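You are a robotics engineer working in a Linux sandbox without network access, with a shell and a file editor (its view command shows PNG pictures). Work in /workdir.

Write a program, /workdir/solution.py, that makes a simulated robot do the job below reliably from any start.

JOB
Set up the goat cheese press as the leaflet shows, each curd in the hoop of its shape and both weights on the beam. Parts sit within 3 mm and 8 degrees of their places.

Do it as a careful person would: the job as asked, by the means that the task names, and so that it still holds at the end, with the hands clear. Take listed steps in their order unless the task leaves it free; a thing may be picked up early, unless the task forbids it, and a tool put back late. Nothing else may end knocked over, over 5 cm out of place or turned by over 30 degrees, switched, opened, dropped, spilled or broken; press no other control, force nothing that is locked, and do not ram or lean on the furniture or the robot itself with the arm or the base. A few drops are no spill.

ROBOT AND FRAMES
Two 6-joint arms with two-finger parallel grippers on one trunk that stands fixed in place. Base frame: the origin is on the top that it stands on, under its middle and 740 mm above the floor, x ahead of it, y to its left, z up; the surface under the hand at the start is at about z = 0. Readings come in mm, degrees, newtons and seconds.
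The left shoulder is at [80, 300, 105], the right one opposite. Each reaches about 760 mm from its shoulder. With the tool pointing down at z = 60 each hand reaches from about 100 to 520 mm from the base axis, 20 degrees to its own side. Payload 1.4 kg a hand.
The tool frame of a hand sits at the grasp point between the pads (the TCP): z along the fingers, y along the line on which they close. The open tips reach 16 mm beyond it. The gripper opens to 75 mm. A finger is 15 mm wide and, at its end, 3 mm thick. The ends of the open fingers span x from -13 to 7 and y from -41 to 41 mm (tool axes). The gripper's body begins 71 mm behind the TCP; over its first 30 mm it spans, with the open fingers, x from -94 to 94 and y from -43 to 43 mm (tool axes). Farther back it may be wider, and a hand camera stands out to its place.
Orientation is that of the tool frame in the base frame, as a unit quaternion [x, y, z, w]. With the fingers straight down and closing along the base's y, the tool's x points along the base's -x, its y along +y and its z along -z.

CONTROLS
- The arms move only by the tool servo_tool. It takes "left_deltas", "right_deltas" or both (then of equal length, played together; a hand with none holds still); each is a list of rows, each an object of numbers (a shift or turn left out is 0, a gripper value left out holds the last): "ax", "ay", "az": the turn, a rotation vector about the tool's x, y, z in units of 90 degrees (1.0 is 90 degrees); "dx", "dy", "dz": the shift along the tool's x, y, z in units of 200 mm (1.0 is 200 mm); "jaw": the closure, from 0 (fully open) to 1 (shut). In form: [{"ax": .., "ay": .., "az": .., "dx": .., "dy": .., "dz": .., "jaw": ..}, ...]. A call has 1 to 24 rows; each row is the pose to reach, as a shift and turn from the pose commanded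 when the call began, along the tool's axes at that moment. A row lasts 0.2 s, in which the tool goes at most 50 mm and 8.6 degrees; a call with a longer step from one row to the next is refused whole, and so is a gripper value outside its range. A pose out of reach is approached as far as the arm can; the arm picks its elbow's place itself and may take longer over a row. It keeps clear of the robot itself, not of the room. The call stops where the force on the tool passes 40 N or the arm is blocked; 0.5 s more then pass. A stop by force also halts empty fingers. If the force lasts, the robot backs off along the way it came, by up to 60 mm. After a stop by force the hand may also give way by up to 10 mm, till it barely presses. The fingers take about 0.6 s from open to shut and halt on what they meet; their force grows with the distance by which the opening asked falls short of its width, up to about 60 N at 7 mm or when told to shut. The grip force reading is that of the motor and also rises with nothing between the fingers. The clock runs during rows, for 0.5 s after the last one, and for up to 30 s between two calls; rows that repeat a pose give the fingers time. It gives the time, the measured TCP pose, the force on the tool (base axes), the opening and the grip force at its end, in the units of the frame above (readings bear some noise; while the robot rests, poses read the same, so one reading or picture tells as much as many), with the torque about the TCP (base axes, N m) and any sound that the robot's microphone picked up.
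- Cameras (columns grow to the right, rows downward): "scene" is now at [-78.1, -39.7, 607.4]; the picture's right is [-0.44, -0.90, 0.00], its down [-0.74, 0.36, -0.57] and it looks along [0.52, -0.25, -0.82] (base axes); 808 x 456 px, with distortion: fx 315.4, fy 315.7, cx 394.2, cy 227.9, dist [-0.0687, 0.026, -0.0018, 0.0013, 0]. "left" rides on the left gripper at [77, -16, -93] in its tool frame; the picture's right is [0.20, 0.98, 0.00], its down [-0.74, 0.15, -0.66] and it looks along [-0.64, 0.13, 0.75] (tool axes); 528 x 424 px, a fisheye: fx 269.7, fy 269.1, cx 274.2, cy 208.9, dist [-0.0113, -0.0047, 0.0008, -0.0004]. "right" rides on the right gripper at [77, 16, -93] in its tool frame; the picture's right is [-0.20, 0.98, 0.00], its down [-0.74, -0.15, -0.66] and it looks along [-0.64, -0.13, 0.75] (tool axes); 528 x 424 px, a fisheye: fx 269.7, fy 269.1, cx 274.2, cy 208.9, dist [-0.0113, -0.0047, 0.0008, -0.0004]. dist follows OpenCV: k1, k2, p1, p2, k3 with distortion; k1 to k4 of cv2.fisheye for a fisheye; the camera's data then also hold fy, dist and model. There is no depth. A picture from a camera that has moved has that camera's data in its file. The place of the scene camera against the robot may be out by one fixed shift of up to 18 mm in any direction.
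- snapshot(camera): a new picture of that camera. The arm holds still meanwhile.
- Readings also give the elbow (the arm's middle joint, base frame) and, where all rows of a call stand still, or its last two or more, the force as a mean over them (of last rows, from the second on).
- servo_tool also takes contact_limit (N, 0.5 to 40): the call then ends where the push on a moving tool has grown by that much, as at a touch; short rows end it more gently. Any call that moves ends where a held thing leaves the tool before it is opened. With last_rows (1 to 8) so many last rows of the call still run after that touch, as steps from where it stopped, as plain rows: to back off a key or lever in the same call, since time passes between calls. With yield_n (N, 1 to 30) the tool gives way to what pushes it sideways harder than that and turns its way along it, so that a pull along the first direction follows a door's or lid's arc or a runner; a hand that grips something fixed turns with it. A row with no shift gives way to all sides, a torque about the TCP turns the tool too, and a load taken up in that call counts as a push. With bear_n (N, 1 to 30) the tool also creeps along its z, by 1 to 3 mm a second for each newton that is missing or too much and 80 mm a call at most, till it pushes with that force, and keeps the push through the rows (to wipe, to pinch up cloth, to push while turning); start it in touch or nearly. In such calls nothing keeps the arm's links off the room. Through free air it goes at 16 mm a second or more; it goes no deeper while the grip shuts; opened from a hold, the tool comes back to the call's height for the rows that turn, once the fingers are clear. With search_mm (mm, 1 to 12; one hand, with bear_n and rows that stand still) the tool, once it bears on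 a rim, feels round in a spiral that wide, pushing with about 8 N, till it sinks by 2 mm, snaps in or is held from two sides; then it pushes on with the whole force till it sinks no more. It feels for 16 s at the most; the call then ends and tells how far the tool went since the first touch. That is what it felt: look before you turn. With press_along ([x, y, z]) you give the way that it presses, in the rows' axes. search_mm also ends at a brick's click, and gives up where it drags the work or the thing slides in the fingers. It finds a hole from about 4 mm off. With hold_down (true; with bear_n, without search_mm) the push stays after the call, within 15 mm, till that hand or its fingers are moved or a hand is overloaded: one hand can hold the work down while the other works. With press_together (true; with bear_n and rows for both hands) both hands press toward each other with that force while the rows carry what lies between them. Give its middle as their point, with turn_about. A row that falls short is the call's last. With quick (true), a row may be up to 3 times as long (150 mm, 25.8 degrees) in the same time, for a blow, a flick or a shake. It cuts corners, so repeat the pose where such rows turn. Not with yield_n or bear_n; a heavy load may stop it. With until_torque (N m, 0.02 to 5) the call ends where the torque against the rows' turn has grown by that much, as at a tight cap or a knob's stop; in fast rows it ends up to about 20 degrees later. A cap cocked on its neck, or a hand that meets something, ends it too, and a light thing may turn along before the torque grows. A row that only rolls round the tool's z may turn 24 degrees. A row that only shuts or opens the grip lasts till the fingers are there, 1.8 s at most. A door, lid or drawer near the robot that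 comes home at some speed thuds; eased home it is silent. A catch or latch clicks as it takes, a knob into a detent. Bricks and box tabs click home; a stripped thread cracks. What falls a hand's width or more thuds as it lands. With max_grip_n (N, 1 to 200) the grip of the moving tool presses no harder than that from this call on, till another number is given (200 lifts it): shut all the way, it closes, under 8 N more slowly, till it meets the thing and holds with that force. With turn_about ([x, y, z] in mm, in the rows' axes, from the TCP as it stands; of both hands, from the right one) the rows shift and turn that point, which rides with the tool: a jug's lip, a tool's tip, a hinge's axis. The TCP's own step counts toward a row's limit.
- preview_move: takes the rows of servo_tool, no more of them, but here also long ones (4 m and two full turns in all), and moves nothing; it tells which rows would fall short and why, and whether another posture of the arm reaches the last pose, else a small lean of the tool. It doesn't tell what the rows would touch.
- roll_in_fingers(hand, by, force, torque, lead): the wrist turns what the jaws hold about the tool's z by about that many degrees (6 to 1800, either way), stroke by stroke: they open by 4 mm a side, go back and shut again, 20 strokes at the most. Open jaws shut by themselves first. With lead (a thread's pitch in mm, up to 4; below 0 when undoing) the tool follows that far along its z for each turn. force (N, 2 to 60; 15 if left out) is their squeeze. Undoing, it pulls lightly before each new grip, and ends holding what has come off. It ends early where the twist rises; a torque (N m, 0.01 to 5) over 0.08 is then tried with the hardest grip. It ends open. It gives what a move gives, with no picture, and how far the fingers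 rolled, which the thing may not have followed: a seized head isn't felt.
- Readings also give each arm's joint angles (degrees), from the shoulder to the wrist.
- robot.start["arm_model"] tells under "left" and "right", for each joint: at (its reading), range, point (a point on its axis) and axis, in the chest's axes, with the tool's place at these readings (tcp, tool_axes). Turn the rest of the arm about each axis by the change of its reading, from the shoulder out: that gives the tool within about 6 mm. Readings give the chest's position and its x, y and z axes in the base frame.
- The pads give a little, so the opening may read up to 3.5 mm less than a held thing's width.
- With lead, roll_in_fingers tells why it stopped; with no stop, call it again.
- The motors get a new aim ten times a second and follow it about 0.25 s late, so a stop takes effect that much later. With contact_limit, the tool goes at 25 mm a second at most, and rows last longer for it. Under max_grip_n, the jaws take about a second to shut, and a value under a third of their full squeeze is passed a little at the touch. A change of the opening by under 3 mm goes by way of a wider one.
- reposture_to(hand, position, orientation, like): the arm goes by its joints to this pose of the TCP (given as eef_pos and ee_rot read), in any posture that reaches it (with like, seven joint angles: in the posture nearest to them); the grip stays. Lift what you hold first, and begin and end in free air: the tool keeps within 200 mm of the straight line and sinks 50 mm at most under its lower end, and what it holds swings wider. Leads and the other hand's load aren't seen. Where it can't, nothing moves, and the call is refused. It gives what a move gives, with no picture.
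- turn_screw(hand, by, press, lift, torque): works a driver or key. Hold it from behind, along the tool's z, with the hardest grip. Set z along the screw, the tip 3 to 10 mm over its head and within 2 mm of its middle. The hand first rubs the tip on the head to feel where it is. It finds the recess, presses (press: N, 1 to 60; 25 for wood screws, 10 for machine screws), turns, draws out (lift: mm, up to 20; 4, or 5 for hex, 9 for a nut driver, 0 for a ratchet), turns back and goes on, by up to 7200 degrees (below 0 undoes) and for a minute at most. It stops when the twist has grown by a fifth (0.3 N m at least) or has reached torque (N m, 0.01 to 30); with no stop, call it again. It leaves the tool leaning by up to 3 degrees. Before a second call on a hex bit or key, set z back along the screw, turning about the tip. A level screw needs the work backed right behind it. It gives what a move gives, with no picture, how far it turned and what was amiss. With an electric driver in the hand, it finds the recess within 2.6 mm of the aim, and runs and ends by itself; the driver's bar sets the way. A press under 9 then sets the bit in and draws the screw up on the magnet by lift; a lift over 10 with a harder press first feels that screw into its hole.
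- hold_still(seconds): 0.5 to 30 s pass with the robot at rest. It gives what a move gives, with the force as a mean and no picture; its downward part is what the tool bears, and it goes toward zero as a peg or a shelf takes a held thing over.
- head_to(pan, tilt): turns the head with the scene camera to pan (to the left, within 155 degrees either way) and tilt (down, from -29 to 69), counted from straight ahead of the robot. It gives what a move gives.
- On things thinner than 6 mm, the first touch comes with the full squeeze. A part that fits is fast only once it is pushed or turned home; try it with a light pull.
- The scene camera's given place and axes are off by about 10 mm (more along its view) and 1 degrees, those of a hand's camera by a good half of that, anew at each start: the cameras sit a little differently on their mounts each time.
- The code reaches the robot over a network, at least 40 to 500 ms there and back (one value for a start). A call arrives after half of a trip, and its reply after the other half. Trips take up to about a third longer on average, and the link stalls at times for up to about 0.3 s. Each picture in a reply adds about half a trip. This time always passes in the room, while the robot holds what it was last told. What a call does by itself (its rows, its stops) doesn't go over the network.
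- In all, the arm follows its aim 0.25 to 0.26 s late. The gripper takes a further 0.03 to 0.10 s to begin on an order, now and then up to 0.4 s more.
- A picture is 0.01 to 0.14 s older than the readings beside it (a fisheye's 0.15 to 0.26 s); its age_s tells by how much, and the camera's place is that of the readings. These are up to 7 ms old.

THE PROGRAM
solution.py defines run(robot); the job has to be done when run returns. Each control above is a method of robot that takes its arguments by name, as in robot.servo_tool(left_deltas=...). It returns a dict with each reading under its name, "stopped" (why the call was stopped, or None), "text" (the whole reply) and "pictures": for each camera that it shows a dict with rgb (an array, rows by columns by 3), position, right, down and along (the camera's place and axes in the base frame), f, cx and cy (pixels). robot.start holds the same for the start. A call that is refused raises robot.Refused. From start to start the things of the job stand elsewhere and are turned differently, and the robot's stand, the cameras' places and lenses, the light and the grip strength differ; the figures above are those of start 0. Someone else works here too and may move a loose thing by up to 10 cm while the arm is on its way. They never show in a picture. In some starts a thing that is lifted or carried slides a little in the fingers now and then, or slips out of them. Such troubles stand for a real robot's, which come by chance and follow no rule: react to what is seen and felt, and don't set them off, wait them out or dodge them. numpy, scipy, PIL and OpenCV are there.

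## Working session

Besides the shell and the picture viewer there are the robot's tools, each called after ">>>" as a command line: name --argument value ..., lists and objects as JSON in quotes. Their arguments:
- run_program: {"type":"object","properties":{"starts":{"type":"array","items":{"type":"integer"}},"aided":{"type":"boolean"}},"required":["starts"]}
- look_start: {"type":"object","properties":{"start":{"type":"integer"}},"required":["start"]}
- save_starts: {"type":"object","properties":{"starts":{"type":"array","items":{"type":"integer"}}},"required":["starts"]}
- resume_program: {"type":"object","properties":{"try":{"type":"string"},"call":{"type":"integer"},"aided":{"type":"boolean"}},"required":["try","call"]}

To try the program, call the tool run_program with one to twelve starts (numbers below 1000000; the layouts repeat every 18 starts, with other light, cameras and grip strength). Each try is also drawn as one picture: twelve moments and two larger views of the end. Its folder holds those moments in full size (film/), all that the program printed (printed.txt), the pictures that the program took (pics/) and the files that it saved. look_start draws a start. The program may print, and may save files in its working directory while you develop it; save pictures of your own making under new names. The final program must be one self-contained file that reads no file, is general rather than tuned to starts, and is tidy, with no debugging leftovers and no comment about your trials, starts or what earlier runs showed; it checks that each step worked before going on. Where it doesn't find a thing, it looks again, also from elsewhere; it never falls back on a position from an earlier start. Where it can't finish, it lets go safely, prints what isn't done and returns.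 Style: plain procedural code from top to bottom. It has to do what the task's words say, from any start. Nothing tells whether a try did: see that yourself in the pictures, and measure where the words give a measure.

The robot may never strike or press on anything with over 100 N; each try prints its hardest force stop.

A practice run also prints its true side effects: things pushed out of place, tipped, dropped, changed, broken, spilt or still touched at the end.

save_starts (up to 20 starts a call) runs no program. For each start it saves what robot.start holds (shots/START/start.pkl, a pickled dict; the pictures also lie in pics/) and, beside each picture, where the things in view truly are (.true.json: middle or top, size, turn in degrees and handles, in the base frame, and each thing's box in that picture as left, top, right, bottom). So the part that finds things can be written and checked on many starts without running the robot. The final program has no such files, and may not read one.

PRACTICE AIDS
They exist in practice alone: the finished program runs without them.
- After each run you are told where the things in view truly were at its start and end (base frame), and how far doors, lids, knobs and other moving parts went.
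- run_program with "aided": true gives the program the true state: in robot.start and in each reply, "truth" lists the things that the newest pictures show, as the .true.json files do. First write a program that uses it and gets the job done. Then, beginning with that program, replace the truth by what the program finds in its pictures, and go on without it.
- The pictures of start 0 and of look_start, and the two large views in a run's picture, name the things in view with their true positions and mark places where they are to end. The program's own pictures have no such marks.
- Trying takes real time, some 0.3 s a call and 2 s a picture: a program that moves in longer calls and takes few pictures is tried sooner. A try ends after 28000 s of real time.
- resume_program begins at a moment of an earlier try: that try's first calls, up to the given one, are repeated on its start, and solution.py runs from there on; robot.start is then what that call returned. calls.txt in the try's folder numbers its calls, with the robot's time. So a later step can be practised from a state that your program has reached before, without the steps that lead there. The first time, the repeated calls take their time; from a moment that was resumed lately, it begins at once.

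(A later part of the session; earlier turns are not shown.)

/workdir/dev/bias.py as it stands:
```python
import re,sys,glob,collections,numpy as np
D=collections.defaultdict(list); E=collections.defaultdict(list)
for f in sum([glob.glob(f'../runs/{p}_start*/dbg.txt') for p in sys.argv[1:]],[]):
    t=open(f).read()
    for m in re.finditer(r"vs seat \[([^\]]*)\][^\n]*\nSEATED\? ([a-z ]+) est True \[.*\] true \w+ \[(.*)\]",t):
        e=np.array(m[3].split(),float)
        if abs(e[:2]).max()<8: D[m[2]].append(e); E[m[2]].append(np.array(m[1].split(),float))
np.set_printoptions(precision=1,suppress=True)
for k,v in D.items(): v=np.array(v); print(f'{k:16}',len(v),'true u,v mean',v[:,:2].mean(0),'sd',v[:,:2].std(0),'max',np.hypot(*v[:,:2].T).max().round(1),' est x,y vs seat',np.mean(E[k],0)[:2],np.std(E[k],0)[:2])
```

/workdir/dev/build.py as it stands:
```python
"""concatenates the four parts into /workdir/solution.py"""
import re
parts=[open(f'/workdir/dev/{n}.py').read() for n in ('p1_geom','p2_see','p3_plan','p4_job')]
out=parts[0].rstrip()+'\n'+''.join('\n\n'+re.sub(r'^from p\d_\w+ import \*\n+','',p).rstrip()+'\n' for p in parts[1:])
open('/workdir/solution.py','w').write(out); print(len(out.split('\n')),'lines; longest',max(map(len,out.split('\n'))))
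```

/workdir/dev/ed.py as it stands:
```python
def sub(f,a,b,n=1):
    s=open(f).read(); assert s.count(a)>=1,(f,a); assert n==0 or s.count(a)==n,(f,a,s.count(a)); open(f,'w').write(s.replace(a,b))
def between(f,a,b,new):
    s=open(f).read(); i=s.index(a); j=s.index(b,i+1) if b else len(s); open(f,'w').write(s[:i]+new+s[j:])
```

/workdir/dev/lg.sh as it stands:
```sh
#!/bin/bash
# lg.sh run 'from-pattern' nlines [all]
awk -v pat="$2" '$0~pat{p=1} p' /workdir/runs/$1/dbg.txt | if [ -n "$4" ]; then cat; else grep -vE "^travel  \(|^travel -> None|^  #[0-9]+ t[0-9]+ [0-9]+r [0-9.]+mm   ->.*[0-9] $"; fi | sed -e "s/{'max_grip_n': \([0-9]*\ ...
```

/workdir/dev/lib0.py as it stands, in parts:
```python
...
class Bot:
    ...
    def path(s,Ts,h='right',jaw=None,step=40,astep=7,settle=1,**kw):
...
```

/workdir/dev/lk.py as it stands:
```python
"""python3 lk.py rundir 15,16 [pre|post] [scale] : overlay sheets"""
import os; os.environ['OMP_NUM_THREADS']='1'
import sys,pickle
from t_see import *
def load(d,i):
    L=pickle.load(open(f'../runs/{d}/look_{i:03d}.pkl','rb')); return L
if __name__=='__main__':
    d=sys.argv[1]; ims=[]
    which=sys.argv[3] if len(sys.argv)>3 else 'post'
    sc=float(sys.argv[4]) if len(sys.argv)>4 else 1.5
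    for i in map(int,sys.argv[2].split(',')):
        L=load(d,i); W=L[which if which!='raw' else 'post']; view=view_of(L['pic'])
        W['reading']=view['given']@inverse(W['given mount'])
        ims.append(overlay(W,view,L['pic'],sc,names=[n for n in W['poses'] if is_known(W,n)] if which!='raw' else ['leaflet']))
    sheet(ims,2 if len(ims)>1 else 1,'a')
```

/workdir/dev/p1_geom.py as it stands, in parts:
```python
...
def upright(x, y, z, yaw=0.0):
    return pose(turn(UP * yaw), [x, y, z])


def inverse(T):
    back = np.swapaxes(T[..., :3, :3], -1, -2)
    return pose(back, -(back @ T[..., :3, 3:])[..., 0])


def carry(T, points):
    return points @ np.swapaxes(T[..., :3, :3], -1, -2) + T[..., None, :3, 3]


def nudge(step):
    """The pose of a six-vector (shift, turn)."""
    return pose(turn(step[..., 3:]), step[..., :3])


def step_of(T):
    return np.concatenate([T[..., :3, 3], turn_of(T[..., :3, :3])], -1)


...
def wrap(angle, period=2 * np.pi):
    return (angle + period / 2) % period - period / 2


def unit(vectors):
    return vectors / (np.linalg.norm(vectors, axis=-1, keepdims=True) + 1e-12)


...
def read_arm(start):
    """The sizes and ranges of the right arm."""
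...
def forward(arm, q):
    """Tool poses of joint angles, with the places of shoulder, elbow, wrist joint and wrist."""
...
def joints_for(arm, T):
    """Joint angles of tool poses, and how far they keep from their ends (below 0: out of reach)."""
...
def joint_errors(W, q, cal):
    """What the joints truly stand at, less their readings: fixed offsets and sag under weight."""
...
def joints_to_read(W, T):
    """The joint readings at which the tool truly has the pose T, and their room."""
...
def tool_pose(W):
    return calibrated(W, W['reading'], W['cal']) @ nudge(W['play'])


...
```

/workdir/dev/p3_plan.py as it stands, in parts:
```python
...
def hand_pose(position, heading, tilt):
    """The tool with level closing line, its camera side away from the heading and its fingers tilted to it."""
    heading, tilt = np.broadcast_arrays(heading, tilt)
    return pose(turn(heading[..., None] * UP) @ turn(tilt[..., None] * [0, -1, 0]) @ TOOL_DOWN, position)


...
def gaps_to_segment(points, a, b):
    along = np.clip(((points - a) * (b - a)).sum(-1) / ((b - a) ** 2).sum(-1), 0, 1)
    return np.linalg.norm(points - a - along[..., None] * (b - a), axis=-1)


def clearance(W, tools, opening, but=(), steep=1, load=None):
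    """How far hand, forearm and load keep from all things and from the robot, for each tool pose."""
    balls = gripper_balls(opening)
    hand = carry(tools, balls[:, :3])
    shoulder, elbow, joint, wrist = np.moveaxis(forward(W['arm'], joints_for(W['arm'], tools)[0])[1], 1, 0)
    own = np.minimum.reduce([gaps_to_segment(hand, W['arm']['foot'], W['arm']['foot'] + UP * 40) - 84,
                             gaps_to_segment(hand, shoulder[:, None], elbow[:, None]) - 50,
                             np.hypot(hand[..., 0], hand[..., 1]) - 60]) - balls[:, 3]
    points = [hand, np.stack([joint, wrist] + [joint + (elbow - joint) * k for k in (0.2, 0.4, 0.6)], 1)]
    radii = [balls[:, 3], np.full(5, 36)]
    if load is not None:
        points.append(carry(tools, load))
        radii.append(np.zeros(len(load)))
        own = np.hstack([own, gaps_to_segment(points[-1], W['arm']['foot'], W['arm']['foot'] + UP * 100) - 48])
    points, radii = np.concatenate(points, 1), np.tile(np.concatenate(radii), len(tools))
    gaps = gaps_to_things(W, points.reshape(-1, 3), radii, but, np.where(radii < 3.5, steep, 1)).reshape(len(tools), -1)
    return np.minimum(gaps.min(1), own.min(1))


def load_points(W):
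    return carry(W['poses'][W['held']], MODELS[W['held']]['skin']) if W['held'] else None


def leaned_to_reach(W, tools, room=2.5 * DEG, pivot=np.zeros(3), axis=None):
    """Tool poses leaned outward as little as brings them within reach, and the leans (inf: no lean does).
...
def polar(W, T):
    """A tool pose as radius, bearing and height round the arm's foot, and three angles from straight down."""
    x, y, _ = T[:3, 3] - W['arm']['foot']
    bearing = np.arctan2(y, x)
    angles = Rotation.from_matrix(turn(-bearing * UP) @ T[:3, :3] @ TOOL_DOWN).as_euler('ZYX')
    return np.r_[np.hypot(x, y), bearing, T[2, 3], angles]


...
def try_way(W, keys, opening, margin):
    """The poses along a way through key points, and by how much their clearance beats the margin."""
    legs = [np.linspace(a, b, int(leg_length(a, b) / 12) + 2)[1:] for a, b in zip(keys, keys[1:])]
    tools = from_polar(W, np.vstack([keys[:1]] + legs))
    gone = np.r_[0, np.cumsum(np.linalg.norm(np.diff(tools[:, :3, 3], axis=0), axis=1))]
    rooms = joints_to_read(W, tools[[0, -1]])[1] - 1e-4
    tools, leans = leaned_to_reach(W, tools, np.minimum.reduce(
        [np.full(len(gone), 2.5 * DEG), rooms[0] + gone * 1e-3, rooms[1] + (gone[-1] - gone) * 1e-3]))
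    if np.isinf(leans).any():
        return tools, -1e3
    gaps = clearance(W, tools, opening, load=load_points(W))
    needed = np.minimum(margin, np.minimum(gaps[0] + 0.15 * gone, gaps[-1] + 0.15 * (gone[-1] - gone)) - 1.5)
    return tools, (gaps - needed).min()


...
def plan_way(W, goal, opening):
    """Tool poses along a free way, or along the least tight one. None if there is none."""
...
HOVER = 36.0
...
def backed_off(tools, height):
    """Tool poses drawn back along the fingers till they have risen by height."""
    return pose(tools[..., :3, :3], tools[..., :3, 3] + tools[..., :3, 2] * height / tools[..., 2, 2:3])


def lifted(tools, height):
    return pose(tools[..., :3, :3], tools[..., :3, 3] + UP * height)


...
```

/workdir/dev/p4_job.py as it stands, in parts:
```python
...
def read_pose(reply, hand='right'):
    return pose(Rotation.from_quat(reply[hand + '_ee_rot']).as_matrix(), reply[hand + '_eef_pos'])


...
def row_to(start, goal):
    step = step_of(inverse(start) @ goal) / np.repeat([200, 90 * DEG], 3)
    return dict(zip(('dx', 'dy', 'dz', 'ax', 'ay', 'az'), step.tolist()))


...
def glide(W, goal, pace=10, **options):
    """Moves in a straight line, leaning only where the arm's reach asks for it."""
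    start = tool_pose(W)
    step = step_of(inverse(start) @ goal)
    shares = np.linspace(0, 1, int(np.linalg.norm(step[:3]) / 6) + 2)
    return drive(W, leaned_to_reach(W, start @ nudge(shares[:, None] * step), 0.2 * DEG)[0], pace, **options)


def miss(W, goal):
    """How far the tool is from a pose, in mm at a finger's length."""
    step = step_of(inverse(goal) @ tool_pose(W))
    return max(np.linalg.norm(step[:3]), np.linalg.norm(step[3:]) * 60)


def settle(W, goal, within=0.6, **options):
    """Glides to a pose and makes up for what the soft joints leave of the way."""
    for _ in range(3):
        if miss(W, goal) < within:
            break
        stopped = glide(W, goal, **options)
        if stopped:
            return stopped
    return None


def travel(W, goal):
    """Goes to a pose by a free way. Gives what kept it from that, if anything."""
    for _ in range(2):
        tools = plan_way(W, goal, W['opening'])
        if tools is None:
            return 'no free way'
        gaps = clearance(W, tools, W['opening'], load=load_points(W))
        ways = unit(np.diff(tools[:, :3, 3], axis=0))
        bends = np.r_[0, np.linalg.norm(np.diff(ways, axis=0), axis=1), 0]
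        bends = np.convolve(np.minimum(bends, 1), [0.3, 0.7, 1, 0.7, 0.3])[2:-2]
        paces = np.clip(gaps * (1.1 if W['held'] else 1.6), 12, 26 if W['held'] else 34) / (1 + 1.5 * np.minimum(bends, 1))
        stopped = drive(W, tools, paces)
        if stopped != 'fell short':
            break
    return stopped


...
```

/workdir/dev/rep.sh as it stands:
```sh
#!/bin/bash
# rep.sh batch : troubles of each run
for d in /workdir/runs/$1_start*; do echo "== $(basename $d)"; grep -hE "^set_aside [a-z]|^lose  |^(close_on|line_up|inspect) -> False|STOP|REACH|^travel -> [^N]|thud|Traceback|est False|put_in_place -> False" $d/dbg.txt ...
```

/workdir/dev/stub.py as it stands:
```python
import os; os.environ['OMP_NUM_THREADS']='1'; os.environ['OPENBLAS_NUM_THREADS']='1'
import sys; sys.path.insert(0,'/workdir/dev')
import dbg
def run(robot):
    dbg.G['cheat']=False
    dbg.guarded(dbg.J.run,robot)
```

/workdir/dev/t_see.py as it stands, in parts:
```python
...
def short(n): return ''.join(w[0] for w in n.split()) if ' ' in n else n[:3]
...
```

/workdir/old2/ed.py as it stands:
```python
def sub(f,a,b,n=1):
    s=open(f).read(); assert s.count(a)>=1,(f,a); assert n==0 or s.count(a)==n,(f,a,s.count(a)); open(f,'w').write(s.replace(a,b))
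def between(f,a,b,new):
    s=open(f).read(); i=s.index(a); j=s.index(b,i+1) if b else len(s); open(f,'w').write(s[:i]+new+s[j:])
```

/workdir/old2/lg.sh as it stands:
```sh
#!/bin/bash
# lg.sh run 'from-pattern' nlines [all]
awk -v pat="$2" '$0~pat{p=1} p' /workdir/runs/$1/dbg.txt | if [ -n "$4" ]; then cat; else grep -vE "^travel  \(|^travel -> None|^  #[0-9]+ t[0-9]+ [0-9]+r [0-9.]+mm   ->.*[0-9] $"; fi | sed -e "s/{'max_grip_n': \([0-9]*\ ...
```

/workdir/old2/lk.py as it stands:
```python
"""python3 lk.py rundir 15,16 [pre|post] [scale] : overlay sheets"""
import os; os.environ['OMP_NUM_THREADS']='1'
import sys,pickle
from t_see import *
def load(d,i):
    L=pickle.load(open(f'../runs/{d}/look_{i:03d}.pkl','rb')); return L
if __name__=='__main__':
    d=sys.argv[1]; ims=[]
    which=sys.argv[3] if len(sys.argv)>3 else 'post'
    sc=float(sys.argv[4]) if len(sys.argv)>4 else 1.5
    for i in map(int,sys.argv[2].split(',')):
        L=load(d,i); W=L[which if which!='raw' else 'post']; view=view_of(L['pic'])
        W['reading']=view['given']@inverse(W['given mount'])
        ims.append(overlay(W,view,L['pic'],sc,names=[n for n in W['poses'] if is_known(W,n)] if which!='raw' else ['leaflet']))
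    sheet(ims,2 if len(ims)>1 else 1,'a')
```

```bash
cd /workdir/dev; ./lg.sh 013_start28 'put_in_place first weight' 75 all | cut -c1-200 | grep -v "^travel  (" | head -64; grep -E "^  #(462|471|472|474|475) " ../runs/013_start28/dbg.txt | cut -c100-420; python3 - <<'E'
import pickle,numpy as np
W=pickle.load(open('../runs/013_start28/look_010.pkl','rb'))['post']; print(np.degrees(W['arm']['ranges']).round(1).tolist(),{k:np.round(v,2) for k,v in W['arm'].items() if k!='ranges'})
E
```

```text
put_in_place first weight (call 451, real 1255s)
pick_up first weight (call 451, real 1255s)
  #452 t898 2r 0.0mm 0.057 g200 -> [263.2 -266.4 223.8] F [-0.3 0.3 -1.8] op 70.5 0.1 
  #453 t903 21r 442.6mm   -> [494.4 77.9 73.0] F [2.9 3.0 0.7] op 70.5 0.0 
travel -> None
 L127 fw92/5   tool [477.7 74.7 58.3]
close_on first weight (call 454, real 1263s)
  #455 t905 2r 4.4mm   -> [492.5 81.3 75.1] F [2.3 2.1 1.0] op 70.5 0.1 
  #456 t908 6r 40.3mm  cl -> [511.1 99.2 43.2] F [-3.0 -2.8 -0.9] op 70.5 0.1 
 L128 fw90/5   tool [495.5 95.1 28.2]
  #458 t910 2r 5.1mm   -> [510.7 97.4 36.5] F [2.6 2.3 0.6] op 70.5 0.1 
  #459 t911 2r 2.4mm   -> [513.4 97.4 41.2] F [-3.5 -1.9 0.0] op 70.5 0.1 
  #460 t912 2r 3.0mm   -> [509.8 96.7 35.8] F [2.7 2.6 0.8] op 70.5 0.0 
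close_on -> False
  #461 t914 6r 50.7mm   -> [486.5 79.2 79.1] F [2.8 2.5 0.6] op 70.5 0.1 
pick_up -> False
  #462 t917 16r 155.5mm   -> [458.5 50.2 103.0] F [0.2 -0.7 -5.4] op 70.5 0.0 STOP stopped in row 9 (right hand): the arm was blocked (upper arm on something outside); the com
travel -> stopped in row 9 (right hand): the arm was blocked (upper arm on something outside); the commanded pose is now the measured one
 L129 fw94/7   tool [441.3 46.7 99.0]
put_in_place -> False
put_in_place first weight (call 463, real 1281s)
pick_up first weight (call 463, real 1281s)
  #464 t921 14r 64.7mm   -> [513.8 78.5 100.6] F [-1.5 -0.4 -0.1] op 70.5 0.0 
  #465 t924 7r 29.1mm   -> [513.8 78.5 100.4] F [-1.2 -0.6 -0.1] op 70.5 0.0 
travel -> fell short
 L130 fw86/19   tool [493.9 74.4 86.4]
  #467 t929 20r 46.7mm   -> [480.4 101.1 85.2] F [2.8 3.6 3.4] op 70.5 0.1 
travel -> None
 L131 fw94/2   tool [467.6 96.2 71.3]
close_on first weight (call 468, real 1296s)
  #469 t931 5r 11.8mm   -> [480.5 101.1 85.3] F [1.7 2.4 2.0] op 70.5 0.1 
  #470 t933 5r 11.8mm   -> [480.5 101.2 85.3] F [1.7 2.8 1.7] op 70.5 0.1 
  #471 t934 5r 11.9mm   -> [481.2 106.1 74.3] F [1.6 2.1 0.9] op 70.5 0.0 STOP stopped in row 2 (right hand): the arm was blocked; the commanded pose is now the measured one
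  #472 t935 6r 40.4mm  cl -> [483.0 106.5 72.1] F [-2.5 -2.7 -3.9] op 70.5 0.0  REACH: row 1 (row 1: joint 3 at its end (1 is at the shoulder); short by 5.0 mm and 1.0 degrees
close_on -> False
  #473 t938 6r 52.2mm   -> [452.3 109.1 115.5] F [1.9 3.8 3.0] op 70.5 0.1 
pick_up -> False
  #474 t939 15r 162.8mm   -> [445.2 65.9 91.4] F [-3.4 -2.6 -3.9] op 70.5 0.1  REACH: row 5 (row 5: joint 3, 4 at its end (1 is at the shoulder); short by 10.0 mm and 3.0 degr
  #475 t942 13r 115.1mm   -> [431.2 30.6 78.2] F [-4.3 -4.5 -1.4] op 70.5 0.1  REACH: row 7 (row 7: joint 4 at its end (1 is at the shoulder); short by 16.0 mm and 6.0 degrees
travel -> fell short
 L132 sw!46/18 fw!0/2   tool [423.6 31.7 72.2]
put_in_place -> False
put_in_place first weight (call 476, real 1309s)
  #477 t944 11r 182.9mm   -> [433.5 17.1 129.4] F [2.3 1.8 -0.3] op 70.5 0.0  REACH: row 5 (row 5: joint 4 at its end (1 is at the shoulder); short by 19.0 mm and 2.0 degrees)
  #478 t946 9r 135.6mm   -> [422.3 -3.8 165.4] F [4.0 3.2 1.8] op 70.5 0.0  REACH: row 4 (row 4: joint 4 at its end (1 is at the shoulder); short by 16.0 mm and 2.0 degrees)
travel -> fell short
  #479 t949 9r 169.6mm   -> [283.2 -102.3 215.6] F [1.8 2.0 1.6] op 70.5 0.0 
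travel -> None
 L133 sw99/1 bea97/0 bas89/1 new fw  tool [269.0 -108.4 212.6]
pick_up first weight (call 480, real 1315s)
  #481 t953 15r 301.9mm   -> [486.0 63.5 74.1] F [-0.6 0.4 0.8] op 70.5 0.1 
travel -> None
 L134 fw94/7   tool [469.0 60.3 58.2]
close_on first weight (call 482, real 1320s)
  #483 t955 2r 3.9mm   -> [489.5 64.3 73.4] F [-3.1 -1.3 -0.7] op 70.5 0.1 
  #484 t958 6r 46.1mm  cl -> [509.5 92.2 43.6] F [-2.1 -1.9 0.3] op 70.5 0.1 
 L135 fw82/11   tool [494.0 87.4 26.7]
  #486 t960 2r 5.7mm   -> [511.4 94.4 38.7] F [-0.9 -1.7 0.7] op 70.5 0.1 
  #487 t961 2r 1.0mm   -> [510.7 95.2 38.8] F [0.2 0.1 -0.3] op 70.5 0.0 
  #488 t962 2r 0.0mm 1.0 g200 -> [511.0 94.9 38.5] F [-0.6 -1.9 1.4] op 54.0 56.9 
close_on -> True
  #489 t964 4r 19.7mm   -> [496.9 78.3 40.5] F [-2.6 -0.6 -5.1] op 54.0 56.7 
 L136 fw74/0   tool [478.5 71.9 20.7]
    fw vs seat [237.1 296.9 -128.0] [2.3 0.0] inhand [10.4 0.1 20.3]  | truth z [0.0, 34.0] tilt 3 err [-9.5 1.4 -2.7 -1.7]
 (right hand): the arm was blocked (upper arm on something outside); the commanded pose is now the measured one
ght hand): the arm was blocked; the commanded pose is now the measured one
REACH: row 1 (row 1: joint 3 at its end (1 is at the shoulder); short by 5.0 mm and 1.0 degrees)
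 joint 3, 4 at its end (1 is at the shoulder); short by 10.0 mm and 3.0 degrees)
 joint 4 at its end (1 is at the shoulder); short by 16.0 mm and 6.0 degrees)
[[-148.0, 173.0], [-88.0, 118.0], [2.0, 155.0], [-88.0, 88.0], [2.0, 178.0], [-118.0, 118.0]] {'foot': array([  60.1, -300. ,    0. ]), 'shoulder': array([ 20. , 104.8]), 'upper': np.float64(264.01), 'fore': np.float64(252.2), 'crook': np.float64(-0.24), 'tool': array([ 44. ,   0. , 166.3]), 'link': np.float64(74.03)}
```

```bash
cd /workdir/runs/013_start19; sed -n '378,381p' calls.txt | cut -c1-400; ls pics | head -3; ls pics | wc -l; du -sh /workdir/runs; df -h /workdir | tail -1; grep -l "short by" -r /workdir/runs/00[2-9]*/printed.txt /workdir/runs/00[2-9]*/*.pkl 2>/dev/null | head -5
```

```text
378 692.9 s servo_tool
379 693.8 s servo_tool
380 694.6 s servo_tool
381 694.8 s snapshot
000_left.json
000_left.png
000_right.json
260
3.6G	/workdir/runs
/dev/vda        252G  5.1G   77G   7% /
/workdir/runs/003_start0/printed.txt
/workdir/runs/009_start0/prev.pkl
```

```bash
cd /workdir; grep -m3 -B2 -A3 "short by" runs/003_start0/printed.txt | cut -c1-600; cat > solution.py <<'E'
import os; os.environ['OMP_NUM_THREADS']='1'
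import sys; sys.path.insert(0,'/workdir/dev')
from p4_job import *
def run(robot):
    arm=read_arm(robot.start); R=C=read_pose(robot.start); rng=np.random.default_rng(1); Q=lambda T:joints_for(arm,T)[0]
    np.set_printoptions(precision=1,suppress=True)
    def go(goal,**k):
        nonlocal R,C
        st=step_of(inverse(C)@goal); n=int(max(np.linalg.norm(st[:3])/30,np.linalg.norm(st[3:])/(6*DEG)))+1
        r=robot.servo_tool(right_deltas=[row_to(np.eye(4),nudge(st*min(i+1,n)/n)) for i in range(n+1)],**k); R=read_pose(r); C=goal
        print((step_of(inverse(R)@C)/np.repeat([1,DEG],3)),np.degrees(Q(C)-Q(R)),np.degrees(Q(C))[3].round(1),r['stopped'],[l[:500] for l in r['text'].split('\n') if 'short' in l])
    for i in range(24): go(hand_pose(np.array([rng.uniform(330,480),rng.uniform(-400,-200),rng.uniform(190,210)]),rng.uniform(-.7,.7),rng.uniform(.35,.6)))
    go(hand_pose(np.array([300,-300,200]),0.,.35)); go(hand_pose(np.array([300,-300,200]),0.,-.2)); go(C); go(hand_pose(np.array([300,-300,200]),0.,.45))
E
```

```text
[{'name': 'cheese press base', 'centre': [310.0, -290.0, 76.0], 'size': [316.0, 120.0, 152.0], 'yaw': -96.0, 'tilt': 0, 'foot_top_z': [0.0, 152.0]}, {'name': 'whey tray', 'centre': [452.0, -115.0, 8.0], 'size': [241.0, 100.0, 15.0], 'yaw': -89.0, 'tilt': 0, 'foot_top_z': [0.0, 15.0]}, {'name': 'round drain plate', 'centre': [244.0, -54.0, 8.0], 'size': [57.0, 57.0, 15.0], 'yaw': -67.0, 'tilt': 0, 'foot_top_z': [0.0, 15.0]}, {'name': 'round cheese hoop', 'centre': [137.0, -471.0, 25.0], 'size': [57.0, 57.0, 50.0], 'yaw': -114.0, 'tilt': 0, 'foot_top_z': [0.0, 50.0]}, {'name': 'round curd', 'cen
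0.48696374893188477 dict_keys(['stopped', 'text', 'right hand would fall short', 'truth', 'pictures'])
right hand would fall short: row 1, 2 (row 1: joint 4 at its end (1 is at the shoulder); short by 98.0 mm and 0.0 degrees; no clear posture reaches the last pose from here)
1.7267332077026367 dict_keys(['stopped', 'text', 't', 'left_eef_pos', 'left_ee_rot', 'left_force', 'left_mean force', 'left_wrist_torque', 'left_opening', 'left_gripper_force', 'left_joint angles', 'left_elbow', 'right_eef_pos', 'right_ee_rot', 'right_force', 'right_mean force', 'right_wrist_torque', 'right_opening', 'right_gripper_force', 'right_joint angles', 'right_elbow', 'chest position', 'chest axes', 'head pan, tilt', 'truth', 'pictures'])
t: 2.3
left_eef_pos: [398.8, 297.6, 131.4]
```

>>> run_program --starts '[19]' --aided true

```text
start 19: the program ran to its end; ended at 57 s after 28 calls; force stops 0; side effects: none; picture: runs/014_start19/film.png
truly, at the start (base frame, mm): cheese press base middle [279.0, -271.0, 76.0], turned -85.0 degrees; whey tray middle [450.0, -101.0, 8.0], turned -87.0 degrees; round drain plate middle [257.0, -45.0, 8.0], turned -85.0 degrees; round cheese hoop middle [255.0, -622.0, 25.0], turned -103.0 degrees; round curd middle [437.0, -707.0, 23.0], turned -77.0 degrees; round follower middle [263.0, 81.0, 20.0], turned -96.0 degrees; oval drain plate middle [161.0, -508.0, 8.0], turned -79.0 degrees; oval cheese hoop middle [187.0, 33.0, 25.0], turned -88.0 degrees; oval curd middle [522.0, -698.0, 23.0], turned -93.0 degrees; oval follower middle [334.0, -601.0, 20.0], turned -99.0 degrees; square drain plate middle [340.0, -38.0, 8.0], turned -90.0 degrees; square cheese hoop middle [311.0, -522.0, 25.0], turned -82.0 degrees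; square follower middle [271.0, 173.0, 20.0], turned -118.0 degrees; press beam middle [439.0, -421.0, 20.0], turned -92.0 degrees; iron weight middle [444.0, 95.0, 16.0], turned -56.0 degrees; iron weight middle [527.0, -440.0, 16.0], turned -62.0 degrees
truly, at the end (base frame, mm): cheese press base middle [279.0, -271.0, 76.0], turned -85.0 degrees; whey tray middle [450.0, -101.0, 8.0], turned -87.0 degrees; round drain plate middle [257.0, -45.0, 8.0], turned -85.0 degrees; round cheese hoop middle [255.0, -622.0, 25.0], turned -103.0 degrees; round curd middle [437.0, -707.0, 23.0], turned -77.0 degrees; round follower middle [263.0, 81.0, 20.0], turned -96.0 degrees; oval drain plate middle [161.0, -508.0, 8.0], turned -79.0 degrees; oval cheese hoop middle [187.0, 33.0, 25.0], turned -88.0 degrees; oval curd middle [522.0, -698.0, 23.0], turned -93.0 degrees; oval follower middle [334.0, -601.0, 20.0], turned -99.0 degrees; square drain plate middle [340.0, -38.0, 8.0], turned -90.0 degrees; square cheese hoop middle [311.0, -522.0, 25.0], turned -82.0 degrees; square curd middle [353.0, -717.0, 23.0], turned -80.0 degrees; square follower middle [271.0, 173.0, 20.0], turned -118.0 degrees; press beam middle [439.0, -421.0, 20.0], turned -92.0 degrees; iron weight middle [444.0, 95.0, 16.0], turned -56.0 degrees
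[-2.5  0.7 -1.2  0.3 -0.3  0.3] [ 0.3  0.1 -0.5 -0.   0.3  0.6] 68.3 None []
[-0.3 -0.5 -0.2  0.1  0.1 -0. ] [-0.   0.1 -0.2  0.2  0.1 -0.1] 72.6 None []
[-1.8 -2.7  0.1 -0.3 -0.1 -0.2] [-0.4  0.8 -1.2  0.5 -0.5 -0.6] 70.8 None []
[ 0.2 -1.  -0.1  0.2 -0.1  0.3] [-0.1 -0.2  0.2 -0.1  0.2  0.2] 68.6 None []
[ 0.6 -0.1 -0.6 -0.2 -0.   0.1] [-0.2  0.1 -0.2  0.3 -0.3 -0.2] 69.2 None []
[-0.9 -0.5 -0.8 -0.   0.3  0.2] [-0.2  0.3 -0.7  0.6 -0.3  0.1] 59.4 None []
[-0.3 -0.8 -0.6 -0.2 -0.1 -0.1] [-0.2  0.2 -0.4  0.3 -0.3 -0.4] 69.2 None []
[-0.3 -1.  -0.2 -0.1  0.1  0. ] [-0.2  0.4 -0.7  0.5 -0.1 -0.1] 79.5 None []
[ 0.6  0.9 -1.4  0.2 -0.2  0.3] [ 0.3 -0.1 -0.   0.2  0.4  0.6] 63.8 None []
[ 0.5 -0.1 -1.1 -0.1  0.  -0.3] [ 0.1 -0.1 -0.   0.2 -0.1 -0.2] 64.0 None []
[ 0.2  0.8  0.3 -0.1  0.2 -0.2] [ 0.1  0.1 -0.1  0.2 -0.  -0.1] 70.8 None []
[ 0.3  0.4 -2.  -0.1  0.1  0.1] [-0.  -0.  -0.4  0.6 -0.   0. ] 68.0 None []
[-1.2 -1.4  0.  -0.3 -0.1 -0.2] [-0.2  0.5 -0.6  0.3 -0.4 -0.5] 66.0 None []
[-0.3  0.  -0.4  0.1 -0.3  0.1] [-0.  -0.2  0.2 -0.3 -0.1  0.2] 64.2 None []
[-0.5 -0.3 -0.4  0.4  0.2  0.3] [ 0.1  0.3 -0.5  0.4  0.4  0.4] 65.1 None []
[ 0.3 -0.2 -0.5  0.1  0.1 -0.1] [ 0.  -0.  -0.1  0.2  0.1 -0.1] 63.3 None []
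[-0.6 -0.6 -0.3  0.2  0.   0.1] [-0.   0.1 -0.3  0.2  0.2  0.1] 60.5 None []
[ 1.9 -1.7 -1.4  0.1  0.1  0.2] [-0.1 -0.5  0.3  0.3  0.   0.2] 68.5 None []
[ 0.2 -0.7 -0.5  0.1  0.2  0. ] [-0.1  0.1 -0.3  0.4 -0.1  0. ] 73.6 None []
[-0.3 -1.1 -0.6 -0.3 -0.4 -0.1] [-0.4 -0.3  0.3 -0.3 -0.5 -0.4] 60.4 None []
[ 0.  -1.4 -0.9 -0.4 -0.1 -0.1] [-0.5  0.  -0.2  0.2 -0.7 -0.5] 60.9 None []
[-0.2  0.8  0.1 -0.2 -0.  -0.1] [ 0.1 -0.  -0.   0.1 -0.1 -0.1] 73.2 None []
[-2.1  0.5  0.5 -0.1 -0.4 -0.1] [ 0.2  0.1 -0.1 -0.2 -0.3  0.2] 66.8 None []
[-0.  -0.3 -0.7  0.1 -0.   0.2] [-0.1 -0.1 -0.1  0.1  0.1  0.1] 66.6 None []
[ 0.4 -0.4 -0.8  0.   0.1  0.2] [-0.1  0.  -0.2  0.3 -0.   0.1] 74.4 None []
[-0.5  0.2 -2.1 -0.1 16.6  0.1] [ -0.   14.8 -13.5  15.3  -0.1   0.1] 103.0 None ['right hand out of reach, approached as far as the arm can: row 4 (row 4: joint 4 at its end (1 is at the shoulder); short by 2.0 mm and 6.0 degrees)']
[-0.5  0.2 -2.  -0.1 16.6  0.1] [ -0.   14.8 -13.4  15.3  -0.1   0.1] 103.0 None []
[-0.9 -0.8 -1.   0.1 16.4  0.1] [ -0.2  15.4 -14.9  16.    0.   -0. ] 69.0 None []
```

```bash
cd /workdir/dev; cp stub.py ../solution.py; export OMP_NUM_THREADS=1; ./lg.sh 013_start19 '#410 ' 12 all | cut -c1-120; python3 - <<'E'
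import re,sys
from lk import *
from p4_job import *
np.set_printoptions(precision=1,suppress=True)
for d in ('013_start19','013_start27','013_start30'):
    t=open(f'../runs/{d}/dbg.txt').read()
    for i in re.findall(r"fell short\n L(\d+)",t):
        for j in (int(i)-1,int(i)):
            W=load(d,j)['post']; q,r=joints_for(W['arm'],W['reading']); print(d,j,np.degrees(q),np.degrees(joints_to_read(W,tool_pose(W))[0]-q),np.degrees(W['cal'][:10]) if j==int(i) else '')
E
```

```text
  #410 t743 7r 27.9mm  cl -> [271.7 -232.2 149.3] F [2.5 0.9 -0.2] op 54.7 58.7 
 L118 tra73/1 bas92/0 bea94/1 oh69/1 rh80/1 sh84/0 sw95/1 fw94/0 boa97/0 rf84/0 of87/0 sf92/0   tool [288.9 -233.6 153.3
    fw vs seat [0.0 -0.5 0.3] [0.1 0.0] inhand [4.0 -0.2 25.7] [0.2 -0.1 -0.0] | truth z [126.0, 158.0] tilt 1 err [0.8 
  #412 t745 2r 0.0mm 0.163 g200 -> [272.4 -232.0 149.0] F [1.4 0.3 0.9] op 62.6 0.1 
set_in_seat -> True
  #413 t747 5r 43.4mm   -> [263.4 -234.4 190.6] F [0.5 -0.5 -0.2] op 62.6 0.0 
inspect first weight (call 413, real 1047s)
travel  (call 413, real 1047s)
  #414 t748 11r 56.9mm   -> [273.6 -234.1 196.3] F [-2.6 -0.2 -1.4] op 62.6 0.0  REACH: row 3 (row 3: joint 4 at its end
  #415 t749 10r 45.4mm   -> [274.3 -234.2 195.8] F [-2.5 0.1 -1.9] op 62.6 0.1  REACH: row 1 (row 1: joint 4 at its end 
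travel -> fell short
 L119 tra70/2 bea93/1 bas91/0 sw98/2 fw94/1 boa100/0 oh76/0 sh81/2 rh72/1 lea89/1   tool [291.5 -235.5 198.6]
013_start19 109 [ -4.6  -6.6 110.3  80.5  88.5  83.7] [ 0. -0.  0.  0.  0.  0.] 
013_start19 110 [ -5.1  -8.4 102.1  87.6  87.5  83.5] [-0. -0.  0.  0.  0. -0.] [-0.3 -0.1 -0.1 -4.2  1.7 -2.7  0.1  0.1  0.4  0.8]
013_start19 118 [ 15.7 -10.6 107.8  72.4  87.1  -0.4] [ 0. -0.  0.  0.  0.  0.] 
013_start19 119 [15.2 -3.1 90.7 87.7 88.2  3.3] [ 0. -0.  0.  0.  0.  0.] [-0.3 -0.1 -0.  -4.2  1.7 -2.7  0.1  0.1  0.5  0.8]
013_start19 125 [ -4.1 -20.3 116.7  63.   91.4   8.7] [0. 0. 0. 0. 0. 0.] 
013_start19 126 [-7.  -3.9 90.5 87.5 90.9 14.4] [-0. -0. -0.  0.  0.  0.] [-0.3 -0.1  0.1 -4.2  1.7 -2.7  0.1  0.1  0.5  0.8]
013_start27 127 [ 10.5 -13.3 110.2  64.   87.7  -2.3] [-0.  0.  0.  0.  0. -0.] 
013_start27 128 [ 8.8  2.5 84.  87.4 88.8  3.5] [ 0. -0. -0.  0.  0.  0.] [-0.5 -0.  -0.6 -0.7  0.8 -0.3  0.   0.1  0.5  0.8]
013_start27 134 [-11.6 -23.3 119.6  55.   84.5  -8.2] [0. 0. 0. 0. 0. 0.] 
013_start27 135 [ -5.2   0.8  85.5  87.7  86.3 -24. ] [-0. -0. -0.  0. -0. -0.] [-0.5 -0.  -0.5 -0.7  0.7 -0.3  0.1  0.1  0.5  0.9]
013_start30 126 [ 16.8 -20.4 114.2  68.3  90.    1.8] [0. 0. 0. 0. 0. 0.] 
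013_start30 127 [13.7 -6.2 92.  87.8 89.5  6.2] [ 0. -0. -0.  0.  0.  0.] [ 0.4  0.  -0.2  2.7  0.7  2.8  0.1  0.1  0.7  0.8]
013_start30 134 [-10.5 -32.9 123.   62.   86.4  -9.2] [0. 0. 0. 0. 0. 0.] 
013_start30 135 [-11.7  -8.5  93.2  87.8  89.3  -0.8] [ 0. -0. -0.  0.  0.  0.] [ 0.4 -0.  -0.   2.8  0.7  2.8  0.1  0.1  0.7  0.8]
```

```bash
cd /workdir/dev; export OMP_NUM_THREADS=1; python3 - <<'E'
from lk import *
from p4_job import *
np.set_printoptions(precision=1,suppress=True)
for j in range(127,137):
    W=load('013_start28',j)['post']; T=tool_pose(W); q=joints_for(W['arm'],T)[0]; s,e,jt,w=forward(W['arm'],q)[1]
    q2=joints_for(W['arm'],W['reading'])[0]; q2=q2+joint_errors(W,q2,W['cal']); P=carry(nudge(W['cal'][10:16]),forward(W['arm'],q2)[1])
    rod=carry(W['poses']['base'],np.array([[-140,0,152.],[140,0,152]])); rod=rod[rod[:,1].argmax()]
    u=unit(P[1]-P[0]); side=unit(np.cross(UP,u)); n=np.cross(u,side)
    print(j,np.degrees(q2[:4]),'elbow',P[1],e,'rod',rod,'along/side/normal',np.array([(rod-P[0])@u,(rod-P[0])@side,(rod-P[0])@n]),gaps_to_segment(rod,s,e).round(1),gaps_to_segment(rod,e,jt).round(1))
E
ls ../runs/013_start28/film; grep -n "^46[0-9] " ../runs/013_start28/calls.txt | head -3
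```

```text
127 [42.9 45.4 61.6 39.2] elbow [ 215.1 -162.9  290.3] [ 213.7 -159.4  289.9] rod [ 245.9 -124.2  151.9] along/side/normal [ 199.8    6.4 -132. ] 131.8 136.3
128 [43.5 53.5 54.2 37.8] elbow [ 231.9 -144.7  262.4] [ 231.  -141.2  260.3] rod [ 245.9 -124.2  151.9] along/side/normal [ 216.3    4.9 -102.7] 100.8 107.4
129 [42.9 63.2 14.3 84.9] elbow [ 251.4 -130.5  224.9] [ 248.2 -127.9  225.3] rod [ 245.9 -124.2  151.9] along/side/normal [230.5   8.4 -64.8] 65.8 73.5
130 [38.3 60.2 26.7 63.9] elbow [ 259.4 -150.2  237. ] [ 256.2 -147.2  236.9] rod [ 245.8 -124.2  151.9] along/side/normal [225.5  28.7 -76.2] 80.4 88.7
131 [49.8 62.1 26.4 66.7] elbow [ 227.4 -111.   228.5] [ 225.  -109.1  230.4] rod [ 245.8 -124.2  151.9] along/side/normal [228.7 -22.6 -68. ] 74.6 82.6
132 [41.6 60.7 24.9 86.2] elbow [ 251.2 -138.5  234.7] [ 251.8 -133.5  227.3] rod [ 245.8 -124.2  151.9] along/side/normal [227.3  14.1 -74.5] 68.4 76.2
133 [42.9  9.5 73.4 90.6] elbow [ 108.  -261.5  363.1] [ 105.5 -258.6  365.5] rod [ 245.9 -124.2  151.9] along/side/normal [  84.5  -13.  -223.8] 225.5 269.4
134 [39.9 33.7 85.9 17.2] elbow [ 189.7 -197.9  324.2] [ 188.3 -194.8  324.9] rod [ 245.8 -124.2  151.9] along/side/normal [ 168.3   18.3 -169.6] 170.9 145.6
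135 [40.6 43.4 77.7 14.8] elbow [ 215.4 -173.5  297. ] [ 214.5 -171.   296.8] rod [ 245.9 -124.2  151.9] along/side/normal [ 194.5   16.5 -138.9] 139.7 125.3
136 [40.3 40.6 82.2 15.8] elbow [ 208.7 -180.5  305.4] [ 207.6 -177.8  305.5] rod [ 245.9 -124.2  151.9] along/side/normal [ 187.5   17.5 -148.1] 149.1 127.5
00_0s.png
01_50s.png
02_76s.png
03_116s.png
04_180s.png
05_262s.png
06_329s.png
07_461s.png
08_643s.png
09_837s.png
10_929s.png
11_1059s.png
460:460 911.9 s servo_tool
461:461 914.0 s servo_tool
462:462 916.9 s servo_tool
```

View /workdir/runs/013_start28/film/10_929s.png

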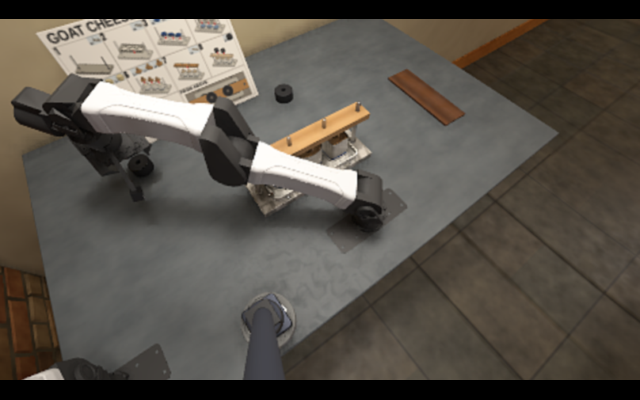

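```bash
cd /workdir/dev; export OMP_NUM_THREADS=1; python3 - <<'E'
from ed import *
sub('p3_plan.py',"""    points = [hand, np.stack([joint, wrist] + [joint + (elbow - joint) * k for k in (0.2, 0.4, 0.6)], 1)]
    radii = [balls[:, 3], np.full(5, 36)]
""","""    forearm = [joint + (elbow - joint) * k for k in (0, 0.2, 0.4, 0.6)]
    upper_arm = [shoulder + (elbow - shoulder) * k for k in (0.5, 0.7, 0.87, 1)]
    points = [hand, np.stack([wrist] + forearm + upper_arm, 1)]
    radii = [balls[:, 3], [36] * 5 + [55, 68, 78, 74]]
""")
sub('p3_plan.py','"""How far hand, forearm and load keep','"""How far hand, arm and load keep')
sub('p3_plan.py',"""    rooms = joints_to_read(W, tools[[0, -1]])[1] - 1e-4
    tools, leans = leaned_to_reach(W, tools, np.minimum.reduce(
        [np.full(len(gone), 2.5 * DEG), rooms[0] + gone * 1e-3, rooms[1] + (gone[-1] - gone) * 1e-3]))
""","""    rooms = joints_to_read(W, tools[[0, -1]])[1] - 1e-4
    rooms = np.minimum(rooms[0] + np.sqrt(gone) * 0.4 * DEG, rooms[1] + np.sqrt(gone[-1] - gone) * 0.4 * DEG)
    tools, leans = leaned_to_reach(W, tools, np.minimum(rooms, 2.5 * DEG))
""")
sub('p4_job.py',"start @ nudge(shares[:, None] * step), 0.2 * DEG)[0]","start @ nudge(shares[:, None] * step), 0.9 * DEG)[0]")
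between('p4_job.py',"def settle(W, goal","def travel(",'''def settle(W, goal, within=0.6):
    """Glides to a pose and makes up for what the soft joints leave of the way, more gently once they overshoot."""
    gain, last = 1.0, np.zeros(6)
    for _ in range(4):
        if miss(W, goal) < within:
            break
        step = step_of(inverse(tool_pose(W)) @ goal)
        gain *= 0.6 if step[:3] @ last[:3] < -0.3 * last[:3] @ last[:3] else 1
        stopped, last = glide(W, tool_pose(W) @ nudge(gain * step)), step
        if stopped:
            return stopped
    return None


''')
E
./lg.sh 013_start19 'put_in_place square plate' 8 ; ./lg.sh 013_start28 'put_in_place round curd' 14 all| cut -c1-130; cat t_plan.py | head -50
```

```text
put_in_place square plate (call 42, real 137s)
pick_up square plate (call 42, real 137s)
  #43 t97 2r 0.0mm 0.221 g200 -> [258.2 -256.7 88.5] F [-0.9 -0.8 0.0] op 58.8 0.0 
 L14 bea94/1 tra95/0 oc82/0 bas82/3 sw95/2 fw87/1 sp!0/0 rf98/0 rp100/0 lea100/1  MISSING {'square plate'} tool [333.4 -45.2 64.8]
pick_up -> False
put_in_place -> False
put_in_place square plate (call 46, real 153s)
 L15 tra90/1 oh93/1 sf100/0 rf99/0 bea99/0 sw98/1 bas91/1 lea100/1 rp100/0 new sp  tool [274.2 -104.9 204.0]
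put_in_place round curd (call 265, real 764s)
pick_up round curd (call 265, real 764s)
  #266 t542 2r 0.0mm 0.144 g200 -> [243.5 -363.4 159.7] F [0.4 -0.4 -0.2] op 64.0 0.1 
travel  (call 266, real 765s)
  #267 t546 19r 369.5mm   -> [256.4 -722.0 82.9] F [2.6 -3.9 1.0] op 64.0 0.1 
travel -> None
 L77 rc94/0 boa99/1 oc98/0   tool [269.9 -705.1 74.1]
close_on round curd (call 268, real 771s)
  #269 t548 2r 3.6mm   -> [256.8 -726.5 86.7] F [3.4 -4.5 0.8] op 64.0 0.1 
  #270 t550 2r 3.0mm   -> [255.5 -724.2 82.1] F [1.4 -3.6 1.1] op 64.0 0.0 
  #271 t552 5r 31.4mm  cl -> [256.2 -733.8 54.6] F [0.9 -0.4 0.9] op 64.0 0.1 
 L78 rc92/1 boa100/1 oc99/0   tool [270.8 -716.0 46.3]
  #273 t554 2r 7.2mm   -> [257.4 -732.6 45.4] F [-2.4 4.0 -1.8] op 64.0 0.1 
  #274 t555 2r 2.7mm   -> [256.8 -730.9 47.4] F [1.8 -3.3 1.1] op 64.0 0.0 
import os
from t_see import *
from p3_plan import *
def layout(i):
    s=pickle.load(open(f'../shots/{i}/start.pkl','rb')); W=fresh(s); th={}
    for f in glob.glob(f'../shots/{i}/pics/*.true.json'):
        for t in json.load(open(f))['things']: th[t['name'],tuple(t['centre'])]=t
    for n in NAMES:
        ts=[t for t in th.values() if t['name']==TN[n]]
        if 'weight' in n: ts=[t for t in ts if (t['centre'][1]>-200)==(n[0]=='f')]
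        if ts and n!='leaflet': t=ts[0]; W['poses'][n]=upright(*t['centre'][:2],t['foot_top_z'][0],t['yaw']*DEG)
    W['poses']['leaflet']=upright(570,-128,0,-82*DEG)
    return W
SEAT={'plate':26,'hoop':33.2,'curd':41+29,'follower':71}
if __name__=='__main__':
  for i in eval(sys.argv[1]):
    W=layout(i); W['poses']['base'][:2,3]+=eval(os.environ.get('DB','(0,0)')); B=W['poses']['base']; out=f'{i}: '
    order=['tray']+[f'{s} {k}' for k in SEAT for s in ('square','round','oval')]+['beam','first weight','second weight']
    for n in order:
        k=kind_of(n)
        G=B@(upright(0,0,22) if k=='tray' else upright(0,0,111) if k=='beam' else upright(-45 if n[0]=='f' else 45,0,127) if k=='weight' else upright(RING_PLACES[n.split()[0]],0,SEAT[k]))
        if n in W['poses']:
            clear=GRIPS[k][4]; goals=turned_alike(n,G)[:1 if k=='tray' else 99]; t0=time.time(); g=choose_grasp(W,n,goals,clear)
            if g is None: out+=f'{short(n)}:NONE(r{polar(W,W["poses"][n])[0]:.0f}) '
            else:
                P=W['poses'][n]@g[0]; e=ease_of_setting(W,n,goals@g[0],clear,g[1]); Q=(goals@g[0])[e.argmax()]
                c=clearance(W,np.array([P]),g[1]+2*GRIPS[k][2],[n],4)[0],clearance(W,np.array([Q]),g[1]+2*GRIPS[k][3],[n],4)[0]
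                out+=f"{short(n)}:t{-polar(W,P)[4]/DEG:.0f},h{wrap(polar(W,Q)[3]+polar(W,Q)[1])/DEG:.0f},c{c[0]:.0f}/{c[1]:.0f}"
                if len(sys.argv)>2:
                    V={**W,'held':n,'poses':{**W['poses'],n:inverse(g[0])},'reading':forward(W['arm'],joints_to_read(W,backed_off(P,14))[0])[0]}
                    t0=time.time(); tools,gaps=plan_way(V,leaned_to_reach(V,lifted(Q,clear+8)[None],1.5*DEG)[0][0],g[1])
                    out+=',NOWAY' if tools is None else f",z{np.median(carry(tools,load_points(V))[...,2].min(1)):.0f},n{len(tools)},g{gaps.min():.0f}"
                    out+=f',{time.time()-t0:.0f}s' if time.time()-t0>1.5 else ''
                out+=' '
        W['poses'][n]=raised(G,-29 if k=='curd' else 0)
    print(out,flush=True)
```

```bash
cd /workdir/dev; export OMP_NUM_THREADS=1; python3 - <<'E'
from ed import *
between('t_plan.py',"                    t0=time.time(); tools,gaps=plan_way(","                out+=' '","""                    t0=time.time(); tools=plan_way(V,leaned_to_reach(V,lifted(Q,clear+10)[None],1.0*DEG)[0][0],g[1])
                    out+=',NOWAY' if tools is None else f",g{clearance(V,tools,g[1],load=load_points(V))[2:-2].min():.0f}"
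                    E={**W,'reading':forward(W['arm'],joints_to_read(W,leaned_to_reach(W,hand_pose(B[:3,3]+[0,0,200],0.,0.)[None])[0][0])[0])[0]}
                    out+=',NOGO' if plan_way(E,backed_off(P,HOVER),g[1]+14) is None else ''
""")
sub('t_plan.py',"""out+=f"{short(n)}:t{-polar(W,P)[4]/DEG:.0f},h{wrap(polar(W,Q)[3]+polar(W,Q)[1])/DEG:.0f},c{c[0]:.0f}/{c[1]:.0f}\"""","""out+=f"{short(n)}:t{-polar(W,P)[4]/DEG:.0f},c{min(c):.0f}\"""")
sub('t_plan.py',"    W['poses']['leaflet']=","    for n,p in (('first weight',(500,90)),('second weight',(530,-450))): W['poses'].setdefault(n,upright(*p,0))\n    W['poses']['leaflet']=")
E
(python3 t_plan.py 'range(9)' 1 > /tmp/a.txt 2>&1 & python3 t_plan.py 'range(9,18)' 1 > /tmp/b.txt 2>&1; wait); cat /tmp/a.txt /tmp/b.txt | grep -oE "^[0-9]+:|[a-z]+:[^ ]*(NO|g[0-9]\b|g-|c[0-2]\b)[^ ]*|[fs]w:[^ ]*|Error.*" | tr '\n' ' ' | sed 's/ \([0-9]*:\) /\n\1 /g'
```

```text
0: fw:t25,c27,g18 sw:t15,c24,g19
1: fw:t25,c27,g18 sw:t15,c22,g19
2: fw:t30,c27,g19 sw:t15,c19,g19
3: fw:t25,c27,g19 sw:t15,c24,g19
4: fw:t30,c27,g19 sw:t15,c22,g18
5: fw:t25,c19,g18 sw:t15,c18,g13
6: fw:t25,c27,g19 sw:t15,c22,g19
7: fw:t25,c27,g19 sw:t15,c24,g18
8: fw:t40,c20,g19 sw:t15,c23,g17
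9: fw:t30,c27,g19 sw:t15,c22,g19
10: fw:t40,c14,g19 sw:t15,c23,g17
11: bea:NONE(r450) fw:t30,c27,g19 sw:t15,c24,g19
12: fw:t25,c27,g18 sw:t15,c20,g13
13: fw:t30,c27,g19 sw:t15,c22,g19
14: fw:t45,c15,g17 sw:t15,c22,g18
15: fw:t20,c27,g19 sw:t15,c22,g19
16: fw:t30,c27,g19 sw:t15,c24,g19
17: bea:t-5,c2,g13 fw:t25,c19,g18 sw:t15,c22,g19 
```

```bash
cd /workdir/dev; export OMP_NUM_THREADS=1; sed -i "s/('second weight',(530,-450))/('second weight',(W['poses']['beam'][0,3]+92,-450))/" t_plan.py; python3 t_plan.py '(11,17,9,13)' 1 | grep -oE "^[0-9]+:|bea.*" | tr '\n' ' '; python3 build.py; python3 -m pyflakes ../solution.py 2>&1 | head; awk 'length>120' ../solution.py | wc -l
```

```text
11: bea:t-0,c12,g18 fw:t30,c27,g19 sw:t25,c24,g19  17: bea:t-0,c12,g18 fw:t25,c19,g18 sw:t20,c21,g18  9: bea:t-0,c12,g21 fw:t30,c27,g19 sw:t20,c21,g19  13: bea:t-0,c12,g18 fw:t30,c27,g19 sw:t20,c21,g19  1747 lines; longest 137
python3.13: No module named pyflakes
10
```

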